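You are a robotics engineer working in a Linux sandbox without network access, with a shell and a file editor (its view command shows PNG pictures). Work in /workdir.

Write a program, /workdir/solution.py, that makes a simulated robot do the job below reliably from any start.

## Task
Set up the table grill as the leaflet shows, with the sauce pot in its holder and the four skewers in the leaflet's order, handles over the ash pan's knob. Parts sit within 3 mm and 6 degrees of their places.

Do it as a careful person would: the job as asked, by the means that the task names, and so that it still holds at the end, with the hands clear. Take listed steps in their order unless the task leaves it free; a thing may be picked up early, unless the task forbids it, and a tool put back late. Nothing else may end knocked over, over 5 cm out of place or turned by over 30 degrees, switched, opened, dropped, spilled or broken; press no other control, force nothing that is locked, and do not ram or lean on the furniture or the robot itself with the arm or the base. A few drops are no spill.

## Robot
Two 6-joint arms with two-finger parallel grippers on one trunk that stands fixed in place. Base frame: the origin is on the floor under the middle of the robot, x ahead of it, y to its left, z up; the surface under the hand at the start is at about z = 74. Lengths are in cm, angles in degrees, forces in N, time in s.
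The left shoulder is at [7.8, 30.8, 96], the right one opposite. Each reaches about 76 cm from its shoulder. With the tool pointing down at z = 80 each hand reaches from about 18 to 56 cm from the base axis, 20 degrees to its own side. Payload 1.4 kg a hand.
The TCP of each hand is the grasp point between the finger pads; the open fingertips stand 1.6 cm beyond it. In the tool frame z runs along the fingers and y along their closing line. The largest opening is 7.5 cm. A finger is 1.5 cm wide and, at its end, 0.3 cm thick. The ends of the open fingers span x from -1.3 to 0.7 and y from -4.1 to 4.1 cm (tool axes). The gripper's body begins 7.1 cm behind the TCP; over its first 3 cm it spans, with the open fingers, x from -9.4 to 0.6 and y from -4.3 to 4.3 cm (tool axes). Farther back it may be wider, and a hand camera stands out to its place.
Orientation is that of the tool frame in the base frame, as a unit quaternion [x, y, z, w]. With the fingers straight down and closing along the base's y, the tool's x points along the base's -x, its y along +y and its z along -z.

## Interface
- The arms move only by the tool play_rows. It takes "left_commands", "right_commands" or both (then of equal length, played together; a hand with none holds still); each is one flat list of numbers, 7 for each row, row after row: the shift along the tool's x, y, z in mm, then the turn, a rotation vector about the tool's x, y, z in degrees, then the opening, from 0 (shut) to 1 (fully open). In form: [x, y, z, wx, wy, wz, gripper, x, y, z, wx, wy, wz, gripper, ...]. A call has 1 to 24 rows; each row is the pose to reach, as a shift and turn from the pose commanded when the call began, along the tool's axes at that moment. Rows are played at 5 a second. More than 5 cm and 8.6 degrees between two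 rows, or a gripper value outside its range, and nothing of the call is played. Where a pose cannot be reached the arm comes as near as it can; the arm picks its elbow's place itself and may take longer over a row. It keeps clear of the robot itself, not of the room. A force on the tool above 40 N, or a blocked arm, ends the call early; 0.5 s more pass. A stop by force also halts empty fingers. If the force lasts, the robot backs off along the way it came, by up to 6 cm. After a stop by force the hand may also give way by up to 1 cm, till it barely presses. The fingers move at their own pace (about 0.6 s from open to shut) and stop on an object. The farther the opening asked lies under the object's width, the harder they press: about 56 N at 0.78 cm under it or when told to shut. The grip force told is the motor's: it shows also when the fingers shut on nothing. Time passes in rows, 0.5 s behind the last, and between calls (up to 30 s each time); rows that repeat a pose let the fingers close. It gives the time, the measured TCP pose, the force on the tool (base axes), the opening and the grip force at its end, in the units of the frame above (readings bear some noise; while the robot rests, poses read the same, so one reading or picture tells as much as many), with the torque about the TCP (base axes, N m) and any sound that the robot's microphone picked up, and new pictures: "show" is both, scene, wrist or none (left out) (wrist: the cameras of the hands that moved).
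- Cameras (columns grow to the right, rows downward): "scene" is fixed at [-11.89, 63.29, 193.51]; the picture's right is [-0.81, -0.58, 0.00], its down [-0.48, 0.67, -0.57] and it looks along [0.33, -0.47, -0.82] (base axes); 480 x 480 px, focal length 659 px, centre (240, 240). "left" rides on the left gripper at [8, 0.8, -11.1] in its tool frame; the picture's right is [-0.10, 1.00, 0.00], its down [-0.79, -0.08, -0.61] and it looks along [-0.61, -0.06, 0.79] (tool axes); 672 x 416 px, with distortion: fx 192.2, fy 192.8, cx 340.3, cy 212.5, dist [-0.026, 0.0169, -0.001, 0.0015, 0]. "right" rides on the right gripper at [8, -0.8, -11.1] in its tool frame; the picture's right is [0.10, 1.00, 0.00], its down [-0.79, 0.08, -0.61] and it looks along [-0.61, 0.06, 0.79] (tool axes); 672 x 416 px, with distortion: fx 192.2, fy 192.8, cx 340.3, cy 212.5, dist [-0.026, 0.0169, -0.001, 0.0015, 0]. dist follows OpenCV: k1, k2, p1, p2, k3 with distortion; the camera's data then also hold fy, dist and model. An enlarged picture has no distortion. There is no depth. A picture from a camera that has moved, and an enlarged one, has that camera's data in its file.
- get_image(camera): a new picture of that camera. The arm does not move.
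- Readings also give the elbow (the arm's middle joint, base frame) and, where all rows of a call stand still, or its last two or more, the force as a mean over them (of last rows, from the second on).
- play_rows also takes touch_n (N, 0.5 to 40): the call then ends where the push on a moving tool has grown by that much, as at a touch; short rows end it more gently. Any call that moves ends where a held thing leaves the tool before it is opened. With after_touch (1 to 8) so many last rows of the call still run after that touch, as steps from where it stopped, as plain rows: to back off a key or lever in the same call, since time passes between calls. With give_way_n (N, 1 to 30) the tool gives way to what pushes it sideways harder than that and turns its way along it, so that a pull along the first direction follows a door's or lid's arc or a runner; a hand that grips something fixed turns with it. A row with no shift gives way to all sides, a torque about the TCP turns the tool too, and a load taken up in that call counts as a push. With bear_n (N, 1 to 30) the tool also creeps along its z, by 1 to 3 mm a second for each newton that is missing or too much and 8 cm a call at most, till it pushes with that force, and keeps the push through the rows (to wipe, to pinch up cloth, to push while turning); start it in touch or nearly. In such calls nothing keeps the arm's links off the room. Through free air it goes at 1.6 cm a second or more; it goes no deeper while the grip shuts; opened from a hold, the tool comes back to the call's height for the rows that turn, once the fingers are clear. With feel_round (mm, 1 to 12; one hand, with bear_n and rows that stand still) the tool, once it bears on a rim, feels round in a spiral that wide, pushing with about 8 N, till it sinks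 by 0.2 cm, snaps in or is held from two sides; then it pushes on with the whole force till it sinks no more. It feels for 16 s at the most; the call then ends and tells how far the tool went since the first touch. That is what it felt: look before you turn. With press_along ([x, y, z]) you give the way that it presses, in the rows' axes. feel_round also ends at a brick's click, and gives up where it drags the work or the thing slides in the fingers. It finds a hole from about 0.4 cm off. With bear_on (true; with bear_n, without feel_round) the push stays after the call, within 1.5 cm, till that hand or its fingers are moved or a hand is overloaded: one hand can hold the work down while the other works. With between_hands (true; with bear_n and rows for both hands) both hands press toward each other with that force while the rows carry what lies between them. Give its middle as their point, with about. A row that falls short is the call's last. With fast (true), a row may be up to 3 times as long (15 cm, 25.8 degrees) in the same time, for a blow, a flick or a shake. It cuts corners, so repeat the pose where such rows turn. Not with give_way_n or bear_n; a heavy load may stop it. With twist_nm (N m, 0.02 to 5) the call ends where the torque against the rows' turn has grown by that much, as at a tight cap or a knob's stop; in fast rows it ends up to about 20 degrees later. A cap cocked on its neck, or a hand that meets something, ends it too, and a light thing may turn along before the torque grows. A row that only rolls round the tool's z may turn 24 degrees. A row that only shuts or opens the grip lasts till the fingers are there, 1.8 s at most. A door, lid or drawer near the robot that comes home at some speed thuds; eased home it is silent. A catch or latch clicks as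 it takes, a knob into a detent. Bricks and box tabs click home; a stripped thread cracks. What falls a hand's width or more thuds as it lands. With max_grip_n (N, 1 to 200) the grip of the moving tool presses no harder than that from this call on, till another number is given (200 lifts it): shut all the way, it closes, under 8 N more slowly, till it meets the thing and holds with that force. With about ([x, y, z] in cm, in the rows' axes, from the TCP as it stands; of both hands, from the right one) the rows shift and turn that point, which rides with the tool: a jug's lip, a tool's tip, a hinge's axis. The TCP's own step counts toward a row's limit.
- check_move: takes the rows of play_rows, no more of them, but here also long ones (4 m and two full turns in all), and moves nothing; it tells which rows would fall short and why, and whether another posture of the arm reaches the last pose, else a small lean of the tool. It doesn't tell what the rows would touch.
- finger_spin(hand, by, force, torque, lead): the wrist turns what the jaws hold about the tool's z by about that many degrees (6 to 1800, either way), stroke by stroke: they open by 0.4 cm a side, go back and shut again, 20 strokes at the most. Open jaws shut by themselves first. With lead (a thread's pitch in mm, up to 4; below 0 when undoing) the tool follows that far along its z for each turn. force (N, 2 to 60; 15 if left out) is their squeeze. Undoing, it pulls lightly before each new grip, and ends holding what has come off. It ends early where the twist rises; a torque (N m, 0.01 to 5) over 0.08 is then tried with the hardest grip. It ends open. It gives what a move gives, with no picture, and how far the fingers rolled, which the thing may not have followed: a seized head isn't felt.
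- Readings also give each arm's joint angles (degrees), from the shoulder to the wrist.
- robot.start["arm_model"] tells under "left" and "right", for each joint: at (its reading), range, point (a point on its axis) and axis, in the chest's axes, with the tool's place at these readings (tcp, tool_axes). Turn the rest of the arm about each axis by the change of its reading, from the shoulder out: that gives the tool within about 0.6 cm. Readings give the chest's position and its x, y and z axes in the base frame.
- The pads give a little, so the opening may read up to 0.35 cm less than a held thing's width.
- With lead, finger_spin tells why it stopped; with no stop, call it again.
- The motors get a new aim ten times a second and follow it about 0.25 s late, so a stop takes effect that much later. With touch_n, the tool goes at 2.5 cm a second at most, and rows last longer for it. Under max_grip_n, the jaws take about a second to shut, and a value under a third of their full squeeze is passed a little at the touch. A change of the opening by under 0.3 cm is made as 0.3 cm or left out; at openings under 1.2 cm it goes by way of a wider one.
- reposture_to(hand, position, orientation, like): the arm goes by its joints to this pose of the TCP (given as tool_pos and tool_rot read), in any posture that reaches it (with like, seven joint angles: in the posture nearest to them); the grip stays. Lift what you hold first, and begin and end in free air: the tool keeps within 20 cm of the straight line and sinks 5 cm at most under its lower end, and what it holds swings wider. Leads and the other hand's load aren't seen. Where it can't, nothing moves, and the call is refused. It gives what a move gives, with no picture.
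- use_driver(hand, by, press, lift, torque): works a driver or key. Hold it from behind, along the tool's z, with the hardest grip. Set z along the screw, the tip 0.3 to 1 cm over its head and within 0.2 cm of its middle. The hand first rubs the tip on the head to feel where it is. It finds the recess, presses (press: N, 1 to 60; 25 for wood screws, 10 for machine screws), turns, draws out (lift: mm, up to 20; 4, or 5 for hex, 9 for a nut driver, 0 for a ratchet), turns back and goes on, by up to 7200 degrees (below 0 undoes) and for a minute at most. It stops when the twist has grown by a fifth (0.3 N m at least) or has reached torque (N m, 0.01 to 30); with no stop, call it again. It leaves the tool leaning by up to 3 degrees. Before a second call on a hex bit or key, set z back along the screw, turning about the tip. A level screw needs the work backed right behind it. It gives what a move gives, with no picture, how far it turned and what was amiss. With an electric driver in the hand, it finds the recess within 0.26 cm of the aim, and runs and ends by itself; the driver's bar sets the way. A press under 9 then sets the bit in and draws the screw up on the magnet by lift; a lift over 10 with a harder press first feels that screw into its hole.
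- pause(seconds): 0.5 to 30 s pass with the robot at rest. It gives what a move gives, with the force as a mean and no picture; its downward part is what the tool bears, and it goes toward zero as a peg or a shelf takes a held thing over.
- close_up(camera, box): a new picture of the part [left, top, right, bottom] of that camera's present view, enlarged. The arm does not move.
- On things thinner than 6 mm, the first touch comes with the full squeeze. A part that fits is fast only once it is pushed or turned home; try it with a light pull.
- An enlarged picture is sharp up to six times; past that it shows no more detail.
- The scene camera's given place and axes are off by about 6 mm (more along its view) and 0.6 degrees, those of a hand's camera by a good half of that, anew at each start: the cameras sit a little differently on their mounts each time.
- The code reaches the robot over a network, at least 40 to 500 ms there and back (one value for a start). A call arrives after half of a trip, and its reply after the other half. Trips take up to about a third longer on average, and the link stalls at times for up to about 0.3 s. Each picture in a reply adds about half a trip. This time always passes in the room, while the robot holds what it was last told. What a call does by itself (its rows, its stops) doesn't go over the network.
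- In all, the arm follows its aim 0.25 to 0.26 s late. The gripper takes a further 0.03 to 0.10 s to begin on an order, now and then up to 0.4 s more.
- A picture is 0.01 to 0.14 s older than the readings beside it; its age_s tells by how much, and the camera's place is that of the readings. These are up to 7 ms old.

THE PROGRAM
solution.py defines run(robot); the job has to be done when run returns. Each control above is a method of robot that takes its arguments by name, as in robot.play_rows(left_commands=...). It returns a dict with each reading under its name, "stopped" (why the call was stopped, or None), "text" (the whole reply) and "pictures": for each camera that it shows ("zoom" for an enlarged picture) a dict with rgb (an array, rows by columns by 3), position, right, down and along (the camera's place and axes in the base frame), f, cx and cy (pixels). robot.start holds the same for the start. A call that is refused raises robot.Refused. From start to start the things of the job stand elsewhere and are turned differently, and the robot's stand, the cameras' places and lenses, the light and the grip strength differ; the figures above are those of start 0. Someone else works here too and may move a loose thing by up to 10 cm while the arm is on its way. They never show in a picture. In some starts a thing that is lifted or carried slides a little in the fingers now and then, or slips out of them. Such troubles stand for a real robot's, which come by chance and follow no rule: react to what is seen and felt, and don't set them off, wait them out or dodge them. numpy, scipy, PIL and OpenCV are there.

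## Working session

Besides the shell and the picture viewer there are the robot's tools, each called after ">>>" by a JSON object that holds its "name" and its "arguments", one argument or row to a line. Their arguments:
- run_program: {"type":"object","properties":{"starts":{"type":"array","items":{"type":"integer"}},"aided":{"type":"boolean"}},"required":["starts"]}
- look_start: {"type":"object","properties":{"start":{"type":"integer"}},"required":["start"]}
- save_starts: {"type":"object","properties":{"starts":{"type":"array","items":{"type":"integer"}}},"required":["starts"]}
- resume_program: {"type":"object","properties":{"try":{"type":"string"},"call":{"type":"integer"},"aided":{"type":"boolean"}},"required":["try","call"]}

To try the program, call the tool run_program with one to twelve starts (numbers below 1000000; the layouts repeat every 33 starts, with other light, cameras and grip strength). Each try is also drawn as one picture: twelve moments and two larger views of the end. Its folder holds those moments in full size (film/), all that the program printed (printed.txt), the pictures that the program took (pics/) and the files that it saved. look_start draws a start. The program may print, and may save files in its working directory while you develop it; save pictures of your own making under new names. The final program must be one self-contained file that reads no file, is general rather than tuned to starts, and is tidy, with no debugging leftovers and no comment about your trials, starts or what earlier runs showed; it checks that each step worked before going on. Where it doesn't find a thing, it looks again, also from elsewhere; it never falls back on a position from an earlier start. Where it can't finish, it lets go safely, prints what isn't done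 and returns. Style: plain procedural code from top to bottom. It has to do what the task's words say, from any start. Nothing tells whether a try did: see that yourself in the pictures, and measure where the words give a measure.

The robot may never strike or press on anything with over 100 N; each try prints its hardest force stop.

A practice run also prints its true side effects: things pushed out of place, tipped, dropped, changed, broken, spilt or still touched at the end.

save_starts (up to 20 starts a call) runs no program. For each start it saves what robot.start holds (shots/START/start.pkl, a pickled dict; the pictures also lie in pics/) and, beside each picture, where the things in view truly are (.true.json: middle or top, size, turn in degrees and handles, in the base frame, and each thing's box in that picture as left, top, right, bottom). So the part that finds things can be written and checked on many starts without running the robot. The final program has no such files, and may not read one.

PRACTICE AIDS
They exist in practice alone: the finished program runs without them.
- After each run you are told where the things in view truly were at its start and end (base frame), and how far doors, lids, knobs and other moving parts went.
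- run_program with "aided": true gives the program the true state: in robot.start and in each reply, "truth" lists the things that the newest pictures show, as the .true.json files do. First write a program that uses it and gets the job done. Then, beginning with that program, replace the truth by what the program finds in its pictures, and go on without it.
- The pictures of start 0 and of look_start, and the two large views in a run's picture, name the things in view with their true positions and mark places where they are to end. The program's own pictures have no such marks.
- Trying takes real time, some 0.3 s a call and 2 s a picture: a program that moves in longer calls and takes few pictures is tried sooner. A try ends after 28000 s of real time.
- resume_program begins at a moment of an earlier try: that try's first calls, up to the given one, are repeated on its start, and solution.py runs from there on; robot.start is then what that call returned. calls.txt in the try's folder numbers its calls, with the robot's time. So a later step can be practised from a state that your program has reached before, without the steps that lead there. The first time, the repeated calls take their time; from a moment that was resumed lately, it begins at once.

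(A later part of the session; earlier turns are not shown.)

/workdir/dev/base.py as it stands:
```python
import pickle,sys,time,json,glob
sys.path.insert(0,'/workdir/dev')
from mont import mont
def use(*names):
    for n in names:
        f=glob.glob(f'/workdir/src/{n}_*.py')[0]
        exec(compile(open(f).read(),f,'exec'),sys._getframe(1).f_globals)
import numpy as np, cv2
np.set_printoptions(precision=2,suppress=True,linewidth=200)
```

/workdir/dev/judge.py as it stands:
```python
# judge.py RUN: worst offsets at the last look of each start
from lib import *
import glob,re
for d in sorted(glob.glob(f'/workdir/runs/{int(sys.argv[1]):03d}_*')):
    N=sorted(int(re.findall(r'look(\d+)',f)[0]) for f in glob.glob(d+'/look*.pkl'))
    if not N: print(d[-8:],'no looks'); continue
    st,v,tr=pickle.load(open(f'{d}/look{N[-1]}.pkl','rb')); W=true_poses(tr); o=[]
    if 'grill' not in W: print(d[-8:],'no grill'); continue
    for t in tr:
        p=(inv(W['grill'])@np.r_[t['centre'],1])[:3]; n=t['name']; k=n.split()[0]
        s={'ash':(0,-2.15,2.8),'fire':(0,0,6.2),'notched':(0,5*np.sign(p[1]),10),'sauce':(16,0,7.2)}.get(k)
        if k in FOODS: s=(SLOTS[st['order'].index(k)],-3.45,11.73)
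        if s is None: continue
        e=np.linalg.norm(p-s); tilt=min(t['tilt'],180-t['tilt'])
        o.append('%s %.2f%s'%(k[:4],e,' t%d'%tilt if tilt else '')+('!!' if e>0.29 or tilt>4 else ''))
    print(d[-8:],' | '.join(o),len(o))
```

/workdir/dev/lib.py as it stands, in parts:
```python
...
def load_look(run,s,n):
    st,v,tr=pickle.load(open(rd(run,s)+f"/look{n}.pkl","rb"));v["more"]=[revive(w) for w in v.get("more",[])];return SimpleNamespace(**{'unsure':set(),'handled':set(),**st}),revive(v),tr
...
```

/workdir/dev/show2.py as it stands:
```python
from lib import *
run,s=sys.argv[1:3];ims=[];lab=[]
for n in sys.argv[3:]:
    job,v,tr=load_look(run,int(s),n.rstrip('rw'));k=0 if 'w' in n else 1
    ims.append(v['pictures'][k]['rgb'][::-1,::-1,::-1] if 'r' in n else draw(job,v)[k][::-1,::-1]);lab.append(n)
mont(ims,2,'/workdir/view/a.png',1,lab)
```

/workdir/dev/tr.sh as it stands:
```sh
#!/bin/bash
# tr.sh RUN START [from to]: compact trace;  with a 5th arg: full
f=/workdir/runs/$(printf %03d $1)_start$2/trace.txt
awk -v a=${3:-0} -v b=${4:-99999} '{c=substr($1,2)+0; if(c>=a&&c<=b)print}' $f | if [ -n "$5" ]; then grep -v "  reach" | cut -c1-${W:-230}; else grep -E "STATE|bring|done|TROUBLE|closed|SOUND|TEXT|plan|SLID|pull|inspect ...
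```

>>> {"name": "run_program", "arguments": {
  "starts": [16,22,27,28,1,3,4,5,7,9],
  "aided": true
}}

```text
start 16: the program ran to its end; ended at 1252 s after 569 calls; force stops 0; side effects: none; picture: runs/028_start16/film.png
truly, at the start (base frame, cm): table grill middle [48.4, -13.4, 78.6], turned -62.0 degrees; ash pan middle [37.6, 13.5, 75.4], turned 1.0 degrees; fire grate middle [58.5, 16.8, 75.6], turned -94.0 degrees; notched rail middle [41.4, 36.3, 77.4], turned 0.0 degrees; notched rail middle [41.4, 31.9, 77.4], turned 0.0 degrees; sausage skewer middle [36.8, -46.0, 77.3], turned -99.0 degrees; maize skewer middle [38.3, -36.5, 77.3], turned -99.0 degrees; pepper skewer middle [36.1, -50.7, 77.3], turned -99.0 degrees; cheese skewer middle [37.5, -41.2, 77.3], turned -99.0 degrees; sauce pot middle [30.0, -9.4, 76.2], turned 118.0 degrees; rail stand middle [41.4, 34.1, 75.0], turned -90.0 degrees; skewer rest middle [40.6, -44.1, 76.3], turned -99.0 degrees
truly, at the end (base frame, cm): table grill middle [48.4, -13.4, 78.6], turned -62.0 degrees; ash pan middle [45.0, -11.7, 76.8], turned -62.0 degrees; fire grate middle [46.8, -10.6, 80.2], turned 118.0 degrees; notched rail middle [51.4, -8.4, 84.0], turned -62.0 degrees; notched rail middle [42.5, -13.0, 84.0], turned -62.0 degrees; sausage skewer middle [40.5, -6.0, 85.9], turned -151.0 degrees; maize skewer middle [42.7, -10.1, 85.7], turned -62.0 degrees; pepper skewer middle [44.9, -14.5, 85.7], turned -62.0 degrees; cheese skewer middle [47.2, -18.7, 85.7], turned -62.0 degrees; sauce pot middle [54.6, -24.8, 81.2], turned -173.0 degrees; skewer rest middle [40.6, -44.1, 76.3], turned -99.0 degrees; rail stand middle [40.8, 33.9, 75.0], turned -90.0 degrees
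The grill is set up.

start 22: the program ran to its end; ended at 1357 s after 625 calls; force stops 0; side effects: none; picture: runs/028_start22/film.png
truly, at the start (base frame, cm): table grill middle [51.3, -23.9, 78.6], turned 167.0 degrees; ash pan middle [40.9, 1.0, 75.4], turned 30.0 degrees; fire grate middle [67.5, -3.9, 75.6], turned 2.0 degrees; notched rail middle [48.0, 20.0, 77.4], turned 0.0 degrees; notched rail middle [48.0, 15.6, 77.4], turned 0.0 degrees; sausage skewer middle [45.5, -60.7, 77.3], turned -90.0 degrees; maize skewer middle [45.5, -51.1, 77.3], turned -90.0 degrees; pepper skewer middle [45.5, -65.5, 77.3], turned -90.0 degrees; cheese skewer middle [45.5, -55.9, 77.3], turned -90.0 degrees; sauce pot middle [55.3, -38.7, 76.2], turned 144.0 degrees; rail stand middle [48.0, 17.8, 75.0], turned -90.0 degrees; skewer rest middle [49.0, -58.3, 76.3], turned -90.0 degrees
truly, at the end (base frame, cm): table grill middle [44.3, -26.6, 78.6], turned -53.0 degrees; ash pan middle [40.9, -25.6, 76.8], turned -53.0 degrees; fire grate middle [42.5, -24.3, 80.2], turned -53.0 degrees; notched rail middle [46.5, -21.2, 84.0], turned -53.0 degrees; notched rail middle [38.4, -27.2, 84.0], turned -53.0 degrees; sausage skewer middle [35.4, -20.4, 85.7], turned -53.0 degrees; maize skewer middle [38.2, -24.3, 85.7], turned -53.0 degrees; pepper skewer middle [41.2, -28.2, 85.7], turned -53.0 degrees; cheese skewer middle [44.0, -32.0, 85.7], turned -54.0 degrees; sauce pot middle [52.1, -36.9, 81.2], turned -145.0 degrees; skewer rest middle [49.0, -58.3, 76.3], turned -90.0 degrees; rail stand middle [46.9, 17.7, 75.0], turned -90.0 degrees
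Setback: the pot is not seen where it was
Setback: the fingers do not get round the pot
Setback: the fingers do not get round the sausage
The grill is set up.

start 27: the program ran to its end; ended at 1629 s after 748 calls; force stops 0; side effects: none; picture: runs/028_start27/film.png
truly, at the start (base frame, cm): table grill middle [47.0, -12.5, 78.6], turned -161.0 degrees; ash pan middle [36.6, 10.4, 75.4], turned 82.0 degrees; fire grate middle [53.5, 11.0, 75.6], turned -90.0 degrees; notched rail middle [41.9, 32.7, 77.4], turned 18.0 degrees; notched rail middle [43.2, 28.5, 77.4], turned 18.0 degrees; sausage skewer middle [36.1, -53.1, 77.3], turned -79.0 degrees; maize skewer middle [34.3, -43.6, 77.3], turned -79.0 degrees; pepper skewer middle [37.1, -57.8, 77.3], turned -79.0 degrees; cheese skewer middle [35.2, -48.4, 77.3], turned -79.0 degrees; sauce pot middle [51.6, -32.3, 76.2], turned -96.0 degrees; rail stand middle [42.6, 30.6, 75.0], turned -72.0 degrees; skewer rest middle [39.1, -50.0, 76.3], turned -79.0 degrees
truly, at the end (base frame, cm): table grill middle [46.3, -21.7, 78.6], turned -57.0 degrees; ash pan middle [42.9, -20.5, 76.8], turned -57.0 degrees; fire grate middle [44.6, -19.2, 80.2], turned -58.0 degrees; notched rail middle [48.9, -16.5, 84.0], turned -57.0 degrees; notched rail middle [40.5, -21.9, 84.0], turned -57.0 degrees; sausage skewer middle [37.9, -15.1, 85.7], turned -56.0 degrees; maize skewer middle [40.4, -19.2, 85.7], turned -56.0 degrees; pepper skewer middle [43.1, -23.0, 85.7], turned -58.0 degrees; cheese skewer middle [45.6, -27.1, 85.7], turned -57.0 degrees; sauce pot middle [53.4, -32.7, 81.2], turned -1.0 degrees; skewer rest middle [39.1, -50.3, 76.3], turned -78.0 degrees; rail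 stand middle [41.6, 30.6, 75.0], turned -72.0 degrees
Setback: the grill does not move
The grill is set up.

start 28: the program ran to its end; ended at 1477 s after 653 calls; force stops 0; side effects: none; picture: runs/028_start28/film.png
truly, at the start (base frame, cm): table grill middle [46.1, -14.0, 78.6], turned -87.0 degrees; ash pan middle [40.5, 17.5, 75.4], turned -100.0 degrees; fire grate middle [65.2, 11.1, 75.6], turned -96.0 degrees; notched rail middle [52.3, 36.5, 77.4], turned 2.0 degrees; notched rail middle [52.5, 32.1, 77.4], turned 2.0 degrees; sausage skewer middle [36.7, -47.5, 77.3], turned -104.0 degrees; maize skewer middle [57.0, -20.1, 75.4], turned 179.0 degrees; pepper skewer middle [35.6, -52.2, 77.3], turned -104.0 degrees; cheese skewer middle [37.9, -42.8, 77.3], turned -104.0 degrees; sauce pot middle [30.5, -14.5, 76.2], turned -116.0 degrees; rail stand middle [52.4, 34.3, 75.0], turned -88.0 degrees; skewer rest middle [40.7, -46.0, 76.3], turned -104.0 degrees
truly, at the end (base frame, cm): table grill middle [45.8, -3.3, 78.6], turned -89.0 degrees; ash pan middle [43.6, -0.5, 76.8], turned -89.0 degrees; fire grate middle [45.7, -0.4, 80.2], turned -89.0 degrees; notched rail middle [50.7, -0.2, 84.0], turned -89.0 degrees; notched rail middle [40.8, -0.3, 84.0], turned -89.0 degrees; sausage skewer middle [42.4, 6.8, 85.7], turned 91.0 degrees; maize skewer middle [42.5, 2.3, 85.9], turned 176.0 degrees; pepper skewer middle [35.6, -52.2, 77.3], turned -104.0 degrees; cheese skewer middle [37.9, -42.8, 77.3], turned -104.0 degrees; sauce pot middle [46.0, -16.2, 81.2], turned -86.0 degrees; skewer rest middle [40.7, -46.0, 76.3], turned -104.0 degrees; rail stand middle [51.4, 34.1, 75.0], turned -88.0 degrees
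Setback: the maize is not seen where it was
Setback: the grill is not seen where it was
Setback: the maize is not seen where it was
Setback: the maize is not seen where it was
Setback: the maize is not seen where it was
Setback: the maize cannot be brought to its place
Setback: the maize cannot be brought to its place
Setback: the maize cannot be brought to its place
Setback: the maize cannot be brought to its place
Setback: the maize cannot be brought to its place
Setback: the maize cannot be brought to its place
Setback: the maize is not seen where it was
Not in place: maize, pepper, cheese

start 1: the program ran to its end; ended at 1304 s after 595 calls; force stops 0; side effects: none; picture: runs/028_start1/film.png
truly, at the start (base frame, cm): table grill middle [48.1, -8.3, 78.6], turned 6.0 degrees; ash pan middle [43.5, 12.2, 75.4], turned -78.0 degrees; fire grate middle [65.5, 13.6, 75.6], turned -171.0 degrees; notched rail middle [52.1, 32.6, 77.4], turned -12.0 degrees; notched rail middle [51.2, 28.3, 77.4], turned -12.0 degrees; sausage skewer middle [46.4, -53.2, 77.3], turned -92.0 degrees; maize skewer middle [46.7, -43.6, 77.3], turned -92.0 degrees; pepper skewer middle [46.3, -58.0, 77.3], turned -92.0 degrees; cheese skewer middle [46.6, -48.4, 77.3], turned -92.0 degrees; sauce pot middle [47.8, -20.9, 76.2], turned -95.0 degrees; rail stand middle [51.6, 30.4, 75.0], turned -102.0 degrees; skewer rest middle [49.9, -50.9, 76.3], turned -92.0 degrees
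truly, at the end (base frame, cm): table grill middle [47.6, -2.7, 78.6], turned -57.0 degrees; ash pan middle [44.1, -1.4, 76.8], turned -57.0 degrees; fire grate middle [46.0, -0.2, 80.2], turned 124.0 degrees; notched rail middle [50.0, 2.5, 84.0], turned -57.0 degrees; notched rail middle [41.8, -2.9, 84.0], turned -57.0 degrees; sausage skewer middle [39.0, 3.9, 85.7], turned -57.0 degrees; maize skewer middle [41.7, 0.0, 85.7], turned -58.0 degrees; pepper skewer middle [44.4, -4.1, 85.7], turned -56.0 degrees; cheese skewer middle [47.0, -8.0, 85.7], turned -56.0 degrees; sauce pot middle [54.8, -13.4, 81.2], turned 22.0 degrees; skewer rest middle [49.9, -50.9, 76.3], turned -92.0 degrees; rail stand middle [51.2, 30.5, 75.0], turned -102.0 degrees; leaflet middle [74.8, -42.8, 87.3], turned -98.0 degrees
The grill is set up.

start 3: the program ran to its end; ended at 1278 s after 559 calls; force stops 0; side effects: none; picture: runs/028_start3/film.png
truly, at the start (base frame, cm): table grill middle [45.7, -3.5, 78.6], turned 178.0 degrees; ash pan middle [34.6, 27.5, 75.4], turned 179.0 degrees; fire grate middle [55.8, 25.7, 75.6], turned 8.0 degrees; notched rail middle [40.7, 46.9, 77.4], turned 6.0 degrees; notched rail middle [41.1, 42.5, 77.4], turned 6.0 degrees; sausage skewer middle [40.4, -38.3, 77.3], turned -121.0 degrees; maize skewer middle [45.2, -30.0, 77.3], turned -121.0 degrees; pepper skewer middle [37.9, -42.4, 77.3], turned -121.0 degrees; cheese skewer middle [42.8, -34.1, 77.3], turned -121.0 degrees; sauce pot middle [38.6, 10.2, 76.2], turned 7.0 degrees; rail stand middle [40.9, 44.7, 75.0], turned -84.0 degrees; skewer rest middle [44.6, -37.9, 76.3], turned -121.0 degrees
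truly, at the end (base frame, cm): table grill middle [37.4, 2.1, 78.6], turned -141.0 degrees; ash pan middle [38.6, 5.8, 76.8], turned -141.0 degrees; fire grate middle [39.9, 4.1, 80.2], turned -141.0 degrees; notched rail middle [36.6, 7.9, 84.0], turned -141.0 degrees; notched rail middle [42.9, 0.1, 84.0], turned -141.0 degrees; sausage skewer middle [43.2, 11.2, 85.7], turned -141.0 degrees; maize skewer middle [39.5, 8.1, 85.7], turned -141.0 degrees; pepper skewer middle [35.7, 5.2, 85.7], turned -141.0 degrees; cheese skewer middle [32.0, 2.3, 85.7], turned -141.0 degrees; sauce pot middle [27.4, -6.0, 81.2], turned -126.0 degrees; rail stand middle [41.2, 44.7, 75.0], turned -84.0 degrees; skewer rest middle [44.6, -37.9, 76.3], turned -120.0 degrees
The grill is set up.

start 4: the program ran to its end; ended at 1392 s after 675 calls; force stops 0; side effects: none; picture: runs/028_start4/film.png
truly, at the start (base frame, cm): table grill middle [50.6, -23.6, 78.6], turned 82.0 degrees; ash pan middle [42.8, 4.4, 75.4], turned -80.0 degrees; fire grate middle [64.3, 3.1, 75.6], turned -9.0 degrees; notched rail middle [50.0, 23.5, 77.4], turned 0.0 degrees; notched rail middle [50.1, 19.1, 77.4], turned 0.0 degrees; sausage skewer middle [38.4, -57.4, 77.3], turned -88.0 degrees; maize skewer middle [38.0, -47.8, 77.3], turned -88.0 degrees; pepper skewer middle [38.5, -62.2, 77.3], turned -88.0 degrees; cheese skewer middle [38.2, -52.6, 77.3], turned -88.0 degrees; sauce pot middle [37.7, -15.6, 76.2], turned 89.0 degrees; rail stand middle [50.0, 21.3, 75.0], turned -90.0 degrees; skewer rest middle [41.7, -54.8, 76.3], turned -88.0 degrees
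truly, at the end (base frame, cm): table grill middle [47.8, -21.4, 78.6], turned -59.0 degrees; ash pan middle [44.5, -20.0, 76.8], turned -59.0 degrees; fire grate middle [46.3, -18.7, 80.2], turned -59.0 degrees; notched rail middle [42.0, -21.3, 84.0], turned -59.0 degrees; notched rail middle [50.6, -16.2, 84.0], turned -59.0 degrees; sausage skewer middle [39.7, -14.4, 85.7], turned -59.0 degrees; maize skewer middle [42.1, -18.5, 85.7], turned -59.0 degrees; pepper skewer middle [44.5, -22.5, 85.7], turned -59.0 degrees; cheese skewer middle [47.1, -26.8, 85.7], turned -59.0 degrees; sauce pot middle [54.6, -32.5, 81.2], turned -137.0 degrees; skewer rest middle [41.7, -54.8, 76.3], turned -88.0 degrees; rail stand middle [48.4, 21.5, 75.0], turned -89.0 degrees
The grill is set up.

start 5: the program ran to its end; ended at 1075 s after 532 calls; force stops 0; side effects: none; picture: runs/028_start5/film.png
truly, at the start (base frame, cm): table grill middle [43.3, -11.4, 78.6], turned -92.0 degrees; ash pan middle [39.9, 16.4, 75.4], turned -96.0 degrees; fire grate middle [62.8, 14.6, 75.6], turned -168.0 degrees; notched rail middle [41.8, 34.4, 77.4], turned -7.0 degrees; notched rail middle [41.2, 30.0, 77.4], turned -7.0 degrees; sausage skewer middle [40.5, -49.4, 77.3], turned -72.0 degrees; maize skewer middle [37.5, -40.3, 77.3], turned -72.0 degrees; pepper skewer middle [42.0, -54.0, 77.3], turned -72.0 degrees; cheese skewer middle [39.0, -44.8, 77.3], turned -72.0 degrees; sauce pot middle [30.0, -12.1, 76.2], turned -90.0 degrees; rail stand middle [41.5, 32.2, 75.0], turned -97.0 degrees; skewer rest middle [43.0, -46.0, 76.3], turned -72.0 degrees; leaflet middle [66.3, -40.8, 87.3], turned -94.0 degrees
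truly, at the end (base frame, cm): table grill middle [48.7, -12.0, 78.6], turned -72.0 degrees; ash pan middle [45.7, -9.6, 76.8], turned -72.0 degrees; fire grate middle [47.8, -9.0, 80.2], turned 108.0 degrees; notched rail middle [43.1, -10.6, 84.0], turned -72.0 degrees; notched rail middle [52.6, -7.6, 84.0], turned -72.0 degrees; sausage skewer middle [42.3, -3.3, 85.7], turned -72.0 degrees; maize skewer middle [43.7, -7.8, 85.7], turned -72.0 degrees; pepper skewer middle [45.2, -12.3, 85.7], turned -73.0 degrees; cheese skewer middle [46.7, -16.9, 85.7], turned -72.0 degrees; sauce pot middle [52.8, -24.2, 81.2], turned -80.0 degrees; rail stand middle [41.0, 32.3, 75.0], turned -97.0 degrees; skewer rest middle [43.0, -46.0, 76.3], turned -72.0 degrees; leaflet middle [66.3, -40.8, 87.3], turned -94.0 degrees
The grill is set up.

start 7: the program ran to its end; ended at 1281 s after 622 calls; force stops 0; side effects: none; picture: runs/028_start7/film.png
truly, at the start (base frame, cm): table grill middle [56.6, -8.4, 78.6], turned 83.0 degrees; ash pan middle [43.1, 18.3, 75.4], turned -90.0 degrees; fire grate middle [61.3, 21.2, 75.6], turned -106.0 degrees; notched rail middle [52.6, 43.4, 77.4], turned 0.0 degrees; notched rail middle [52.6, 39.0, 77.4], turned 0.0 degrees; sausage skewer middle [45.1, -43.3, 77.3], turned -87.0 degrees; maize skewer middle [44.5, -33.7, 77.3], turned -87.0 degrees; pepper skewer middle [45.4, -48.1, 77.3], turned -87.0 degrees; cheese skewer middle [44.8, -38.5, 77.3], turned -87.0 degrees; sauce pot middle [34.9, -7.8, 76.2], turned 171.0 degrees; rail stand middle [52.6, 41.2, 75.0], turned -90.0 degrees; skewer rest middle [48.4, -40.7, 76.3], turned -87.0 degrees
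truly, at the end (base frame, cm): table grill middle [45.0, -10.6, 78.6], turned -81.0 degrees; ash pan middle [42.3, -7.7, 76.8], turned -81.0 degrees; fire grate middle [44.6, -7.5, 80.2], turned -81.0 degrees; notched rail middle [49.4, -6.8, 84.0], turned -81.0 degrees; notched rail middle [39.6, -8.4, 84.0], turned -81.0 degrees; sausage skewer middle [39.9, -1.0, 85.7], turned -81.0 degrees; maize skewer middle [40.6, -5.7, 85.7], turned -81.0 degrees; pepper skewer middle [41.6, -10.4, 85.7], turned -81.0 degrees; cheese skewer middle [42.2, -15.3, 85.7], turned -81.0 degrees; sauce pot middle [47.2, -23.4, 81.2], turned 84.0 degrees; skewer rest middle [48.4, -40.7, 76.3], turned -87.0 degrees; rail stand middle [52.0, 41.1, 75.0], turned -90.0 degrees
Setback: the ash pan is not seen where it was
Setback: the right arm was stopped: stopped in row 13 (right hand): the held thing left the tool; the commanded pose is now the measured one
The grill is set up.

start 9: the program ran to its end; ended at 1240 s after 555 calls; force stops 0; side effects: none; picture: runs/028_start9/film.png
truly, at the start (base frame, cm): table grill middle [51.0, -17.9, 78.6], turned -19.0 degrees; ash pan middle [39.5, 9.4, 75.4], turned 98.0 degrees; fire grate middle [63.4, 5.4, 75.6], turned 5.0 degrees; notched rail middle [57.1, 30.3, 77.4], turned -6.0 degrees; notched rail middle [56.6, 25.9, 77.4], turned -6.0 degrees; sausage skewer middle [52.0, -46.0, 77.3], turned -118.0 degrees; maize skewer middle [56.5, -37.5, 77.3], turned -118.0 degrees; pepper skewer middle [49.8, -50.2, 77.3], turned -118.0 degrees; cheese skewer middle [54.3, -41.7, 77.3], turned -118.0 degrees; sauce pot middle [38.7, -33.5, 76.2], turned 99.0 degrees; rail stand middle [56.9, 28.1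, 75.0], turned -96.0 degrees; skewer rest middle [56.2, -45.4, 76.3], turned -118.0 degrees
truly, at the end (base frame, cm): table grill middle [45.8, -12.2, 78.6], turned -61.0 degrees; ash pan middle [42.5, -10.6, 76.8], turned -61.0 degrees; fire grate middle [44.3, -9.7, 80.2], turned -61.0 degrees; notched rail middle [48.7, -7.2, 84.0], turned -61.0 degrees; notched rail middle [40.1, -12.0, 84.0], turned -61.0 degrees; sausage skewer middle [37.9, -4.9, 85.7], turned -61.0 degrees; maize skewer middle [40.2, -9.1, 85.7], turned -61.0 degrees; pepper skewer middle [42.6, -13.4, 85.7], turned -61.0 degrees; cheese skewer middle [44.9, -17.5, 85.7], turned -61.0 degrees; sauce pot middle [52.3, -23.5, 81.2], turned 74.0 degrees; skewer rest middle [56.2, -45.4, 76.3], turned -118.0 degrees; rail stand middle [56.2, 28.1, 75.0], turned -96.0 degrees
Setback: the grate is not seen where it was
The grill is set up.
```

```bash
cd /workdir/dev; ./py judge.py 28; ./tr.sh 28 16 | tail -22; ./tr.sh 28 28 | tail -60
```

```text
8_start1 ash 0.09 | fire 0.08 | notc 0.16 t1 | notc 0.06 | saus 0.17 | maiz 0.05 | pepp 0.09 | chee 0.07 | sauc 0.22 9
_start16 ash 0.07 | fire 0.20 | notc 0.04 | notc 0.08 | saus 0.18 t90!! | maiz 0.15 | pepp 0.16 | chee 0.11 | sauc 0.13 9
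_start22 ash 0.21 | fire 0.14 | notc 0.06 | notc 0.08 | saus 0.10 | maiz 0.08 | pepp 0.07 | chee 0.05 | sauc 0.04 9
_start27 ash 0.20 | fire 0.07 | notc 0.11 | notc 0.06 | saus 0.14 | maiz 0.20 | pepp 0.07 | chee 0.08 | sauc 0.15 9
_start28 ash 0.21 | fire 0.16 | notc 0.06 | notc 0.06 | saus 0.25 | maiz 0.37 t90!! | pepp 50.65!! | chee 36.56!! | sauc 0.05 9
8_start3 ash 0.21 | fire 0.15 | notc 0.02 | notc 0.04 | saus 0.04 | maiz 0.12 | pepp 0.05 | chee 0.13 | sauc 0.08 9
8_start4 ash 0.16 | fire 0.11 | notc 0.08 | notc 0.09 | saus 0.14 | maiz 0.07 | pepp 0.12 | chee 0.14 | sauc 0.13 9
8_start5 ash 0.16 | fire 0.11 | notc 0.11 | notc 0.10 | saus 0.06 | maiz 0.09 | pepp 0.15 | chee 0.12 | sauc 0.15 9
8_start7 ash 0.24 | fire 0.12 | notc 0.06 | notc 0.03 | saus 0.10 | maiz 0.15 | pepp 0.15 | chee 0.08 | sauc 0.17 9
8_start9 ash 0.06 | fire 0.17 | notc 0.09 | notc 0.16 | saus 0.09 | maiz 0.07 | pepp 0.17 | chee 0.11 | sauc 0.22 9
[418 953 928] closed maize 1.48 [ 0.14 -0.11 -0.03 -0.05  0.02  0.12]
[452 1016 999] done maize [-0.    0.02  0.04  0.4 ]
[452 1016 999] STATE maize
[452 1016 999] STATE pepper
[452 1016 999] bring pepper 0.00 right 19 True
[464 1043 1024] closed pepper 1.48 [ 0.11  0.07  0.02  0.19 -0.04 -0.07]
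[491 1093 1088] done pepper [ 0.04 -0.12 -0.02  0.72]
[491 1093 1088] STATE pepper
[491 1093 1088] STATE cheese
[491 1093 1088] bring cheese 0.01 right 20 True
[503 1121 1110] closed cheese 1.48 [ 0.07 -0.05 -0.05  0.08  0.12  0.29]
[530 1172 1162] done cheese [ 0.1  -0.05  0.02  0.56]
[530 1172 1162] STATE cheese
[530 1172 1162] STATE None
[535 1182 1170] inspected ash p [-0.03 -0.04  0.04  0.13] grate [-0.11 -0.05  0.06  0.14] first [0.03 0.01 0.05 0.22] secon [0.09 0.07 0.01 0.65] pot [ 0.07  0.11 -0.01  
[535 1182 1170] STATE sausage
[550 1212 1193] closed sausage 1.48 [-0.1   0.02  0.    0.   -0.18  0.05]
[562 1232 1212] done sausage [-0.02 -0.03  0.19  0.61]
[562 1232 1212] STATE sausage
[562 1232 1212] STATE None
[567 1242 1220] inspected ash p [-0.01 -0.04  0.05  0.17] grate [-0.09 -0.06  0.05  0.19] first [0.03 0.01 0.05 0.25] secon [0.09 0.07 0.   0.63] pot [ 0.11  0.14 -0.05  
[567 1242 1220] STATE None
[365 805 840] STATE second rail
[365 805 840] STATE pot
[365 805 841] bring pot 0.00 right 12 True
[380 844 864] closed pot 4.78 [ 0.01 -0.02  0.06 -0.07 -0.08 -0.06]
[405 889 911] done pot [-0.05 -0.05  0.13  1.29]
[405 889 911] STATE pot
[405 889 911] STATE sausage
[414 910 930] inspected ash p [ 0.17 -0.01  0.03  0.06] grate [ 0.11 -0.11  0.1   0.09] first [-0.02  0.06  0.08  0.19] secon [-0.08  0.01 -0.03  1.13] pot [-0.05 -0.1   
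[414 910 930] STATE sausage
[414 910 930] bring sausage 0.90 right 21 True
[432 956 962] closed sausage 1.47 [ 0.11  0.13  0.06 -0.26  0.32  0.09]
[468 1023 1051] done sausage [-0.05 -0.26  0.02  0.64]
[468 1023 1051] STATE sausage
[486 1064 1087] closed sausage 1.49 [-0.05 -0.17  0.03  0.22 -0.41 -0.08]
[505 1099 1126] done sausage [ 0.03 -0.02  0.06  0.23]
[505 1099 1126] STATE sausage
[505 1099 1126] STATE maize
[505 1099 1127] bring maize 9.05 right 13 False
[520 1139 1153] closed maize 1.47 [ 0.03  0.08  0.22  0.25 -0.06  0.1 ]
[539 1190 1199] done maize None
[539 1190 1199] STATE maize
[539 1190 1199] bring maize 0.39 right 23 True
[554 1233 1229] TROUBLE the maize is not seen where it was
[556 1241 1234] STATE maize
[556 1241 1234] bring maize 0.74 right 26 True
[569 1269 1254] closed maize 1.47 [ 0.12  0.12  0.28 -0.38  0.34  0.25]
[579 1296 1285]   SLID maize [0.44 0.54 0.35 0.4 ] [ 0.13 -0.   -0.38 -0.09  1.52 -0.24]
[579 1296 1288] TROUBLE the grill is not seen where it was
[581 1309 1299] STATE maize
[581 1309 1299] bring maize 2.34 right 26 True
[606 1348 1342] done maize [-0.01  0.04  0.24  0.29]
[606 1348 1342] STATE maize
[620 1374 1367] TROUBLE the maize is not seen where it was
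[622 1382 1372] STATE maize
[622 1382 1372] bring maize 1.26 right 32 True
[628 1396 1383] TROUBLE the maize is not seen where it was
[630 1404 1387] STATE maize
[630 1404 1387] bring maize 3.89 right 31 True
[635 1412 1395] TROUBLE the maize is not seen where it was
[637 1420 1399] STATE maize
[637 1420 1400] bring maize inf left 0 True
[637 1420 1400] TROUBLE the maize cannot be brought to its place
[637 1420 1400] STATE maize
[637 1420 1401] bring maize inf left 0 True
[637 1420 1401] TROUBLE the maize cannot be brought to its place
[637 1420 1401] STATE maize
[637 1420 1401] bring maize inf left 0 True
[637 1420 1401] TROUBLE the maize cannot be brought to its place
[637 1420 1401] STATE maize
[637 1420 1402] bring maize inf left 0 True
[637 1420 1402] TROUBLE the maize cannot be brought to its place
[637 1420 1402] STATE maize
[637 1420 1403] bring maize inf left 0 True
[637 1420 1403] TROUBLE the maize cannot be brought to its place
[637 1420 1403] STATE maize
[637 1420 1404] bring maize inf left 0 True
[637 1420 1404] TROUBLE the maize cannot be brought to its place
[637 1420 1404] STATE maize
[637 1420 1404] bring maize 2.98 left 59 True
[648 1454 1430] TROUBLE the maize is not seen where it was
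```

```bash
cd /workdir/dev; W=200 ./tr.sh 28 16 370 405 f; W=200 ./tr.sh 28 16 535 570 f;  W=200 ./tr.sh 28 28 520 640 f
```

```text
[370 858 845]   register 0 0.72 [ 0.02 -0.05  0.22 -0.48 -0.63 -0.11]
[370 858 845] look 63 r corr 0.21 0.8 *sausa 0.70/1406 
[373 864 849] look 64 r corr 0.03 0.2 *sausa 0.70/1476 
[373 864 849] home sausage None 3.60 [0.22 0.04]
[376 869 854] look 65 r corr 0.06 0.1 *sausa 0.68/1514 
[376 869 854] home sausage None 0 [0.17 0.22]
[377 872 855] closed sausage 1.48 [-0.08 -0.14 -0.22  0.04 -0.01 -0.04]
[385 891 873]   register 0 0.74 [-0.1  -0.17 -0.17  0.17  0.78 -0.35]
[385 891 874] look 66 rl corr 0.12 0.5 *grill 0.75/5653 *sausa 0.75/2013 peppe 0.46/958  | sausage true [-7.06 -3.46 19.3 ] err [ 0.11 -0.01  0.06] yaw 0.5 tilt 1 est 0.9
[390 901 885] look 67 rl corr 0.07 0.1 *grill 0.77/5706 *sausa 0.71/2105 peppe 0.42/410  | sausage true [-7.28 -3.45 14.6 ] err [0.07 0.04 0.06] yaw 0.1 tilt 0 est 0.0
[390 901 885] home grill sausage 2.80 [0.07 0.07]
[394 908 893] look 68 rl corr 0.04 0.1 *grill 0.78/5941 *sausa 0.73/2031 peppe 0.37/506  | sausage true [-7.24 -3.59 12.5 ] err [0.04 0.07 0.1 ] yaw 0.1 tilt 0 est 0.1
[394 908 893] home grill sausage 0.80 [0.06 0.01]
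[398 912 899] look 69 rl corr 0.01 0.1 *grill 0.78/5934 *sausa 0.72/2045 peppe 0.37/511  | sausage true [-7.33 -3.54 12.6 ] err [0.09 0.04 0.13] yaw 0.1 tilt 0 est 0.2
[398 912 899] home grill sausage 0.80 [0.06 0.17]
[405 924 908] look 70 rl corr 0.03 0.2 *grill 0.75/6512 *sausa 0.62/2920 peppe 0.40/469  | sausage true [-7.24 -3.59 11.9 ] err [-0.01  0.07  0.14] yaw 88.3 tilt 90 est 0.2
[405 924 908] done sausage [ 0.06 -0.06  0.23  1.73]
[405 924 908] STATE sausage
[405 924 908] STATE maize
[405 924 908] bring maize 0.00 right 20 True
[535 1182 1170]   register 3 0.66 [ 0.06 -0.03 -0.08 -0.15  0.38  0.05]
[535 1182 1170] look 96 rl corr 0.25 0.5 *grill 0.74/4917 *ash p 0.58/1945 *pot 0.80/400 *sausa 0.63/2533 *maize 0.73/2127 *peppe 0.64/3034 *chees 0.76/2299  | ash pan true [-0.05 -2.2   2.8 ] err [0.
[535 1182 1170] inspected ash p [-0.03 -0.04  0.04  0.13] grate [-0.11 -0.05  0.06  0.14] first [0.03 0.01 0.05 0.22] secon [0.09 0.07 0.01 0.65] pot [ 0.07  0.11 -0.01  3.38] sausa [ 0.12 -0.06  0.36
[535 1182 1170] STATE sausage
[540 1193 1178]   register 0 0.74 [-0.18  0.11  0.02 -0.   -0.14 -0.06]
[540 1193 1178] look 97 rl corr 0.25 0.1 *sausa 0.61/2866 
[544 1200 1183] look 98 rl corr 0.09 0.2 *sausa 0.63/2924 
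[544 1200 1183] home sausage None 3.60 [0.21 0.03]
[549 1210 1191] look 99 rl corr 0.05 0.0 *sausa 0.60/2739 
[549 1210 1191] home sausage None 0 [0.11 0.01]
[550 1212 1193] closed sausage 1.48 [-0.1   0.02  0.    0.   -0.18  0.05]
[555 1221 1203] look 100 rl corr 0.08 0.2 *grill 0.75/3986 *sausa 0.58/2062  | sausage true [-7.19 -3.5  12.4 ] err [0.04 0.   0.21] yaw 68.9 tilt 90 est 0.3
[555 1221 1203] home grill sausage 0.80 [0.08 0.05]
[562 1232 1212] look 101 rl corr 0.03 0.1 *grill 0.73/4973 *sausa 0.63/2893  | sausage true [-7.19 -3.5  11.9 ] err [-0.02  0.01  0.11] yaw 89.1 tilt 90 est 0.6
[562 1232 1212] done sausage [-0.02 -0.03  0.19  0.61]
[562 1232 1212] STATE sausage
[562 1232 1212] STATE None
[567 1242 1219]   register 3 0.66 [ 0.01 -0.01 -0.12 -0.05  0.11  0.09]
[567 1242 1220] look 102 rl corr 0.12 0.1 *grill 0.74/4891 *ash p 0.57/1933 *pot 0.79/398 *sausa 0.62/2498 *maize 0.73/2124 *peppe 0.63/3019 *chees 0.77/2289  | ash pan true [-0.05 -2.2   2.8 ] err [0
[567 1242 1220] inspected ash p [-0.01 -0.04  0.05  0.17] grate [-0.09 -0.06  0.05  0.19] first [0.03 0.01 0.05 0.25] secon [0.09 0.07 0.   0.63] pot [ 0.11  0.14 -0.05  3.66] sausa [ 0.03 -0.03  0.22
[567 1242 1220] STATE None
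[520 1139 1153] closed maize 1.47 [ 0.03  0.08  0.22  0.25 -0.06  0.1 ]
[529 1169 1180]   register 3 0.69 [ 0.56  0.46 -0.24 -0.48  1.    0.18]
[529 1169 1180] look 91 r corr 0.80 1.4 *maize 0.60/1425 peppe 0.45/1402 
[532 1176 1187] look 92 r corr 0.08 0.4 *maize 0.62/1481 peppe 0.44/508 
[532 1176 1187] home None maize 1.20 [0.23 0.31]
[539 1190 1199]   register 3 0.70 [-0.01  0.22 -0.12  0.21  0.21  0.46]
[539 1190 1199] look 93 r corr 0.27 0.6 *maize 0.67/1344 peppe 0.45/368 
[539 1190 1199] done maize None
[539 1190 1199] STATE maize
[539 1190 1199] bring maize 0.39 right 23 True
[546 1215 1215]   register 0 0.73 [ 0.57  0.28 -0.15  0.24 -0.15  0.53]
[546 1215 1215] look 94 r corr 0.51 0.9 *maize 0.62/1341 
[549 1220 1220] look 95 r corr 0.07 0.4 *maize 0.62/1483 
[549 1220 1220] home maize None 3.60 [0.23 0.04]
[554 1233 1228]   register 0 0.75 [0.13 0.06 0.08 0.23 0.34 0.13]
[554 1233 1229] look 96 r corr 0.20 0.4 *maize 0.22/1534 
[554 1233 1229]   locate maize share 0.00 colour 0.00 length 0 [ 40.18 -48.33  77.32] 76
[554 1233 1229]   locate maize share 0.00 colour 0.00 length 0 [ 40.18 -48.33  77.32] -104
[554 1233 1229]   locate maize share 0.00 colour 0.00 length 0 [45.69  2.17 85.76] -87
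[554 1233 1229]   locate maize share 0.00 colour 0.00 length 0 [45.96 -2.62 85.75] -87
[554 1233 1229]   locate maize share 0.78 colour 0.31 length 1454 [ 53.36 -24.67  75.36] 2
[554 1233 1229]   locate maize share 0.63 colour 0.00 length 728 [ 53.37 -24.5   75.34] -180
[554 1233 1229]   locate maize share 0.48 colour 0.00 length 647 [ 53.34 -22.52  75.24] 178
[554 1233 1229] TROUBLE the maize is not seen where it was
[556 1241 1234] STATE maize
[556 1241 1234] bring maize 0.74 right 26 True
[560 1248 1239]   register 1 0.73 [-0.06 -0.19 -0.09  0.39 -0.12 -0.03]
[560 1248 1239] look 97 r corr 0.23 0.5 *maize 0.57/1508 
[563 1254 1244] look 98 r corr 0.11 0.4 grill 0.44/384 *maize 0.56/1574 
[563 1254 1244] home maize None 3.60 [0.28 0.39]
[568 1267 1252] look 99 r corr 0.08 0.4 *maize 0.56/1554 
[568 1267 1252] home maize None 0 [0.13 0.34]
[569 1269 1254] closed maize 1.47 [ 0.12  0.12  0.28 -0.38  0.34  0.25]
[579 1296 1283]   register 3 0.56 [-0.11 -0.32 -1.35 -0.43  0.37  0.32]
[579 1296 1284]   register 3 0.57 [ 0.29 -0.57  0.03 -0.55 -0.53 -1.42]
[579 1296 1285]   SLID maize [0.44 0.54 0.35 0.4 ] [ 0.13 -0.   -0.38 -0.09  1.52 -0.24]
[579 1296 1286] look 100 rl corr 0.26 1.3 *grill 0.34/5748 ash p 0.42/2667 grate 0.32/4468 pot 0.39/661 first 0.34/3487 secon 0.49/2088 sausa 0.20/2507 *maize 0.57/2196 peppe 0.49/672  | maize true [-
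[579 1296 1287]   locate grill share 0.56 colour 0.69 length 11736 [46.12 -0.39 74.  ] -89
[579 1296 1288]   locate grill share 0.32 colour 0.65 length 11001 [46.95 -0.87 74.  ] 98
[579 1296 1288]   locate grill share 0.50 colour 0.65 length 11255 [46.05 -0.47 74.  ] 91
[579 1296 1288] TROUBLE the grill is not seen where it was
[581 1309 1299] STATE maize
[581 1309 1299] bring maize 2.34 right 26 True
[586 1316 1308]   register 0 0.73 [ 0.04  0.08  0.11  0.24  0.05 -0.03]
[586 1316 1308] look 101 rl corr 0.21 0.4 *grill 0.69/4989 *maize 0.63/1675 peppe 0.47/632  | maize true [-2.51 -3.6  19.2 ] err [0.   0.02 0.09] yaw 0.1 tilt 75 est 0.5
[591 1326 1319] look 102 rl corr 0.04 0.2 *grill 0.72/5134 *maize 0.67/1855 peppe 0.35/307  | maize true [-2.21 -3.51 14.3 ] err [-0.04 -0.    0.09] yaw 0.1 tilt 75 est 0.1
[591 1326 1319] home grill maize 2.80 [0.17 0.23]
[595 1332 1327] look 103 rl corr 0.15 0.2 *grill 0.72/5348 *maize 0.70/1880  | maize true [-2.41 -3.31 12.9 ] err [-0.03 -0.04  0.01] yaw 1.1 tilt 75 est 0.4
[595 1332 1327] home grill maize 0.80 [0.14 0.34]
[599 1337 1333] look 104 rl corr 0.07 0.2 *grill 0.72/5510 *maize 0.70/1857  | maize true [-2.31 -3.41 12.5 ] err [-0.02 -0.02  0.06] yaw -1.0 tilt 75 est 0.2
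[599 1337 1333] home grill maize 0.80 [0.08 0.08]
[606 1348 1342] look 105 rl corr 0.06 0.1 *grill 0.74/5392 *maize 0.66/2682 peppe 0.47/374  | maize true [-2.41 -3.41 12.  ] err [-0.   -0.02  0.03] yaw 89.9 tilt 90 est 0.3
[606 1348 1342] done maize [-0.01  0.04  0.24  0.29]
[606 1348 1342] STATE maize
[611 1358 1350]   register 0 0.73 [-0.19 -0.15 -0.21  0.05 -0.36  0.46]
[611 1358 1351] look 106 rl corr 0.31 0.6 *maize 0.67/2263 peppe 0.44/401 
[616 1368 1359] look 107 rl corr 0.04 0.1 *maize 0.71/2143 peppe 0.46/353 
[616 1368 1359] home maize None 3.60 [0.08 0.07]
[620 1374 1366]   RIVAL first rail [0.36 0.6  0.34 0.3  0.3  0.09] [ 0.02  0.   -0.05 -3.68 -0.03 -0.11]
[620 1374 1367]   register 0 0.76 [-0.03  0.08 -0.03 -0.16 -0.01 -0.15]
[620 1374 1367] look 108 rl corr 0.11 0.1 *maize 0.27/2458 peppe 0.45/363 
[620 1374 1367] TROUBLE the maize is not seen where it was
[622 1382 1372] STATE maize
[622 1382 1372] bring maize 1.26 right 32 True
[628 1396 1382]   register 0 0.75 [ 0.06 -0.04  0.02  0.25  0.18 -0.24]
[628 1396 1383] look 109 rl corr 0.11 0.5 *maize 0.28/2587 
[628 1396 1383] TROUBLE the maize is not seen where it was
[630 1404 1387] STATE maize
[630 1404 1387] bring maize 3.89 right 31 True
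[635 1412 1394]   register 0 0.74 [ 0.11  0.09 -0.03 -0.1   0.   -0.11]
[635 1412 1395] look 110 rl corr 0.14 0.1 *maize 0.29/2720 
[635 1412 1395] TROUBLE the maize is not seen where it was
[637 1420 1399] STATE maize
[637 1420 1400] bring maize inf left 0 True
[637 1420 1400] TROUBLE the maize cannot be brought to its place
[637 1420 1400] STATE maize
[637 1420 1401] bring maize inf left 0 True
[637 1420 1401] TROUBLE the maize cannot be brought to its place
[637 1420 1401] STATE maize
[637 1420 1401] bring maize inf left 0 True
[637 1420 1401] TROUBLE the maize cannot be brought to its place
[637 1420 1401] STATE maize
[637 1420 1402] bring maize inf left 0 True
[637 1420 1402] TROUBLE the maize cannot be brought to its place
[637 1420 1402] STATE maize
[637 1420 1403] bring maize inf left 0 True
[637 1420 1403] TROUBLE the maize cannot be brought to its place
[637 1420 1403] STATE maize
[637 1420 1404] bring maize inf left 0 True
[637 1420 1404] TROUBLE the maize cannot be brought to its place
[637 1420 1404] STATE maize
[637 1420 1404] bring maize 2.98 left 59 True
```

```bash
cd /workdir/dev; ./py show2.py 28 28 100 100w 107 108 109 109r; cat > /tmp/a.py <<'E'
from lib import *
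np.set_printoptions(precision=2,suppress=True,linewidth=200)
for n in list(range(92,111)):
    job,v,tr=load_look(28,28,n)
    print(n,[(t['name'][:5],t['centre'],t['tilt'],t.get('size')) for t in tr if t['name'][:4] in('maiz',)],[(t['centre'],t['tilt']) for t in tr if t['name'][:4] in('tabl','notc')])
E
./py /tmp/a.py
```

```text
92 [('maize', [54.5, -28.0, 77.0], 2, [3.2, 22.1, 3.2])] [([45.8, -3.3, 78.6], 0), ([50.7, -0.2, 84.0], 0), ([40.6, -0.3, 84.0], 4)]
93 [('maize', [54.0, -28.1, 75.4], 37, [3.2, 22.1, 3.2])] [([45.8, -3.3, 78.6], 0), ([50.7, -0.2, 84.0], 0), ([40.6, -0.3, 84.0], 4)]
94 [('maize', [54.0, -28.1, 75.4], 37, [3.2, 22.1, 3.2])] [([45.8, -3.3, 78.6], 0), ([50.7, -0.2, 84.0], 0), ([40.6, -0.3, 84.0], 4)]
95 [('maize', [54.0, -28.1, 75.4], 37, [3.2, 22.1, 3.2])] [([45.8, -3.3, 78.6], 0), ([50.7, -0.2, 84.0], 0), ([40.6, -0.3, 84.0], 4)]
96 [('maize', [53.2, -28.1, 75.4], 75, [3.2, 22.1, 3.2])] [([45.8, -3.3, 78.6], 0), ([50.7, -0.2, 84.0], 0), ([40.6, -0.3, 84.0], 4)]
97 [('maize', [53.2, -28.1, 75.4], 75, [3.2, 22.1, 3.2])] [([45.8, -3.3, 78.6], 0), ([50.7, -0.2, 84.0], 0), ([40.6, -0.3, 84.0], 4)]
98 [('maize', [53.2, -28.1, 75.4], 75, [3.2, 22.1, 3.2])] [([45.8, -3.3, 78.6], 0), ([50.7, -0.2, 84.0], 0), ([40.6, -0.3, 84.0], 4)]
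99 [('maize', [53.2, -28.1, 75.4], 75, [3.2, 22.1, 3.2])] [([45.8, -3.3, 78.6], 0), ([50.7, -0.2, 84.0], 0), ([40.6, -0.3, 84.0], 4)]
100 [('maize', [40.9, 1.3, 92.6], 76, [3.2, 22.1, 3.2])] [([45.8, -3.3, 78.6], 0), ([50.7, -0.2, 84.0], 0), ([40.6, -0.3, 84.0], 4)]
101 [('maize', [42.1, 2.2, 93.2], 75, [3.2, 22.1, 3.2])] [([45.8, -3.3, 78.6], 0), ([50.7, -0.2, 84.0], 0), ([40.6, -0.3, 84.0], 4)]
102 [('maize', [42.2, 1.9, 88.3], 75, [3.2, 22.1, 3.2])] [([45.8, -3.3, 78.6], 0), ([50.7, -0.2, 84.0], 0), ([40.6, -0.3, 84.0], 4)]
103 [('maize', [42.4, 2.1, 86.9], 75, [3.2, 22.1, 3.2])] [([45.8, -3.3, 78.6], 0), ([50.7, -0.2, 84.0], 0), ([40.6, -0.3, 84.0], 4)]
104 [('maize', [42.3, 2.0, 86.5], 75, [3.2, 22.1, 3.2])] [([45.8, -3.3, 78.6], 0), ([50.7, -0.2, 84.0], 0), ([40.6, -0.3, 84.0], 4)]
105 [('maize', [42.3, 2.1, 86.0], 90, [3.2, 22.1, 3.2])] [([45.8, -3.3, 78.6], 0), ([50.7, -0.2, 84.0], 0), ([40.6, -0.3, 84.0], 4)]
106 [('maize', [42.3, 2.1, 86.0], 90, [3.2, 22.1, 3.2])] [([45.8, -3.3, 78.6], 0), ([50.7, -0.2, 84.0], 0), ([40.6, -0.3, 84.0], 4)]
107 [('maize', [42.3, 2.1, 86.0], 90, [3.2, 22.1, 3.2])] [([45.8, -3.3, 78.6], 0), ([50.7, -0.2, 84.0], 0), ([40.6, -0.3, 84.0], 4)]
108 [('maize', [42.5, 2.3, 85.9], 90, [3.2, 22.1, 3.2])] [([45.8, -3.3, 78.6], 0), ([50.7, -0.2, 84.0], 0), ([40.8, -0.3, 84.0], 0)]
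109 [('maize', [42.5, 2.3, 85.9], 90, [3.2, 22.1, 3.2])] [([45.8, -3.3, 78.6], 0), ([50.7, -0.2, 84.0], 0), ([40.8, -0.3, 84.0], 0)]
110 [('maize', [42.5, 2.3, 85.9], 90, [3.2, 22.1, 3.2])] [([45.8, -3.3, 78.6], 0), ([50.7, -0.2, 84.0], 0), ([40.8, -0.3, 84.0], 0)]
```

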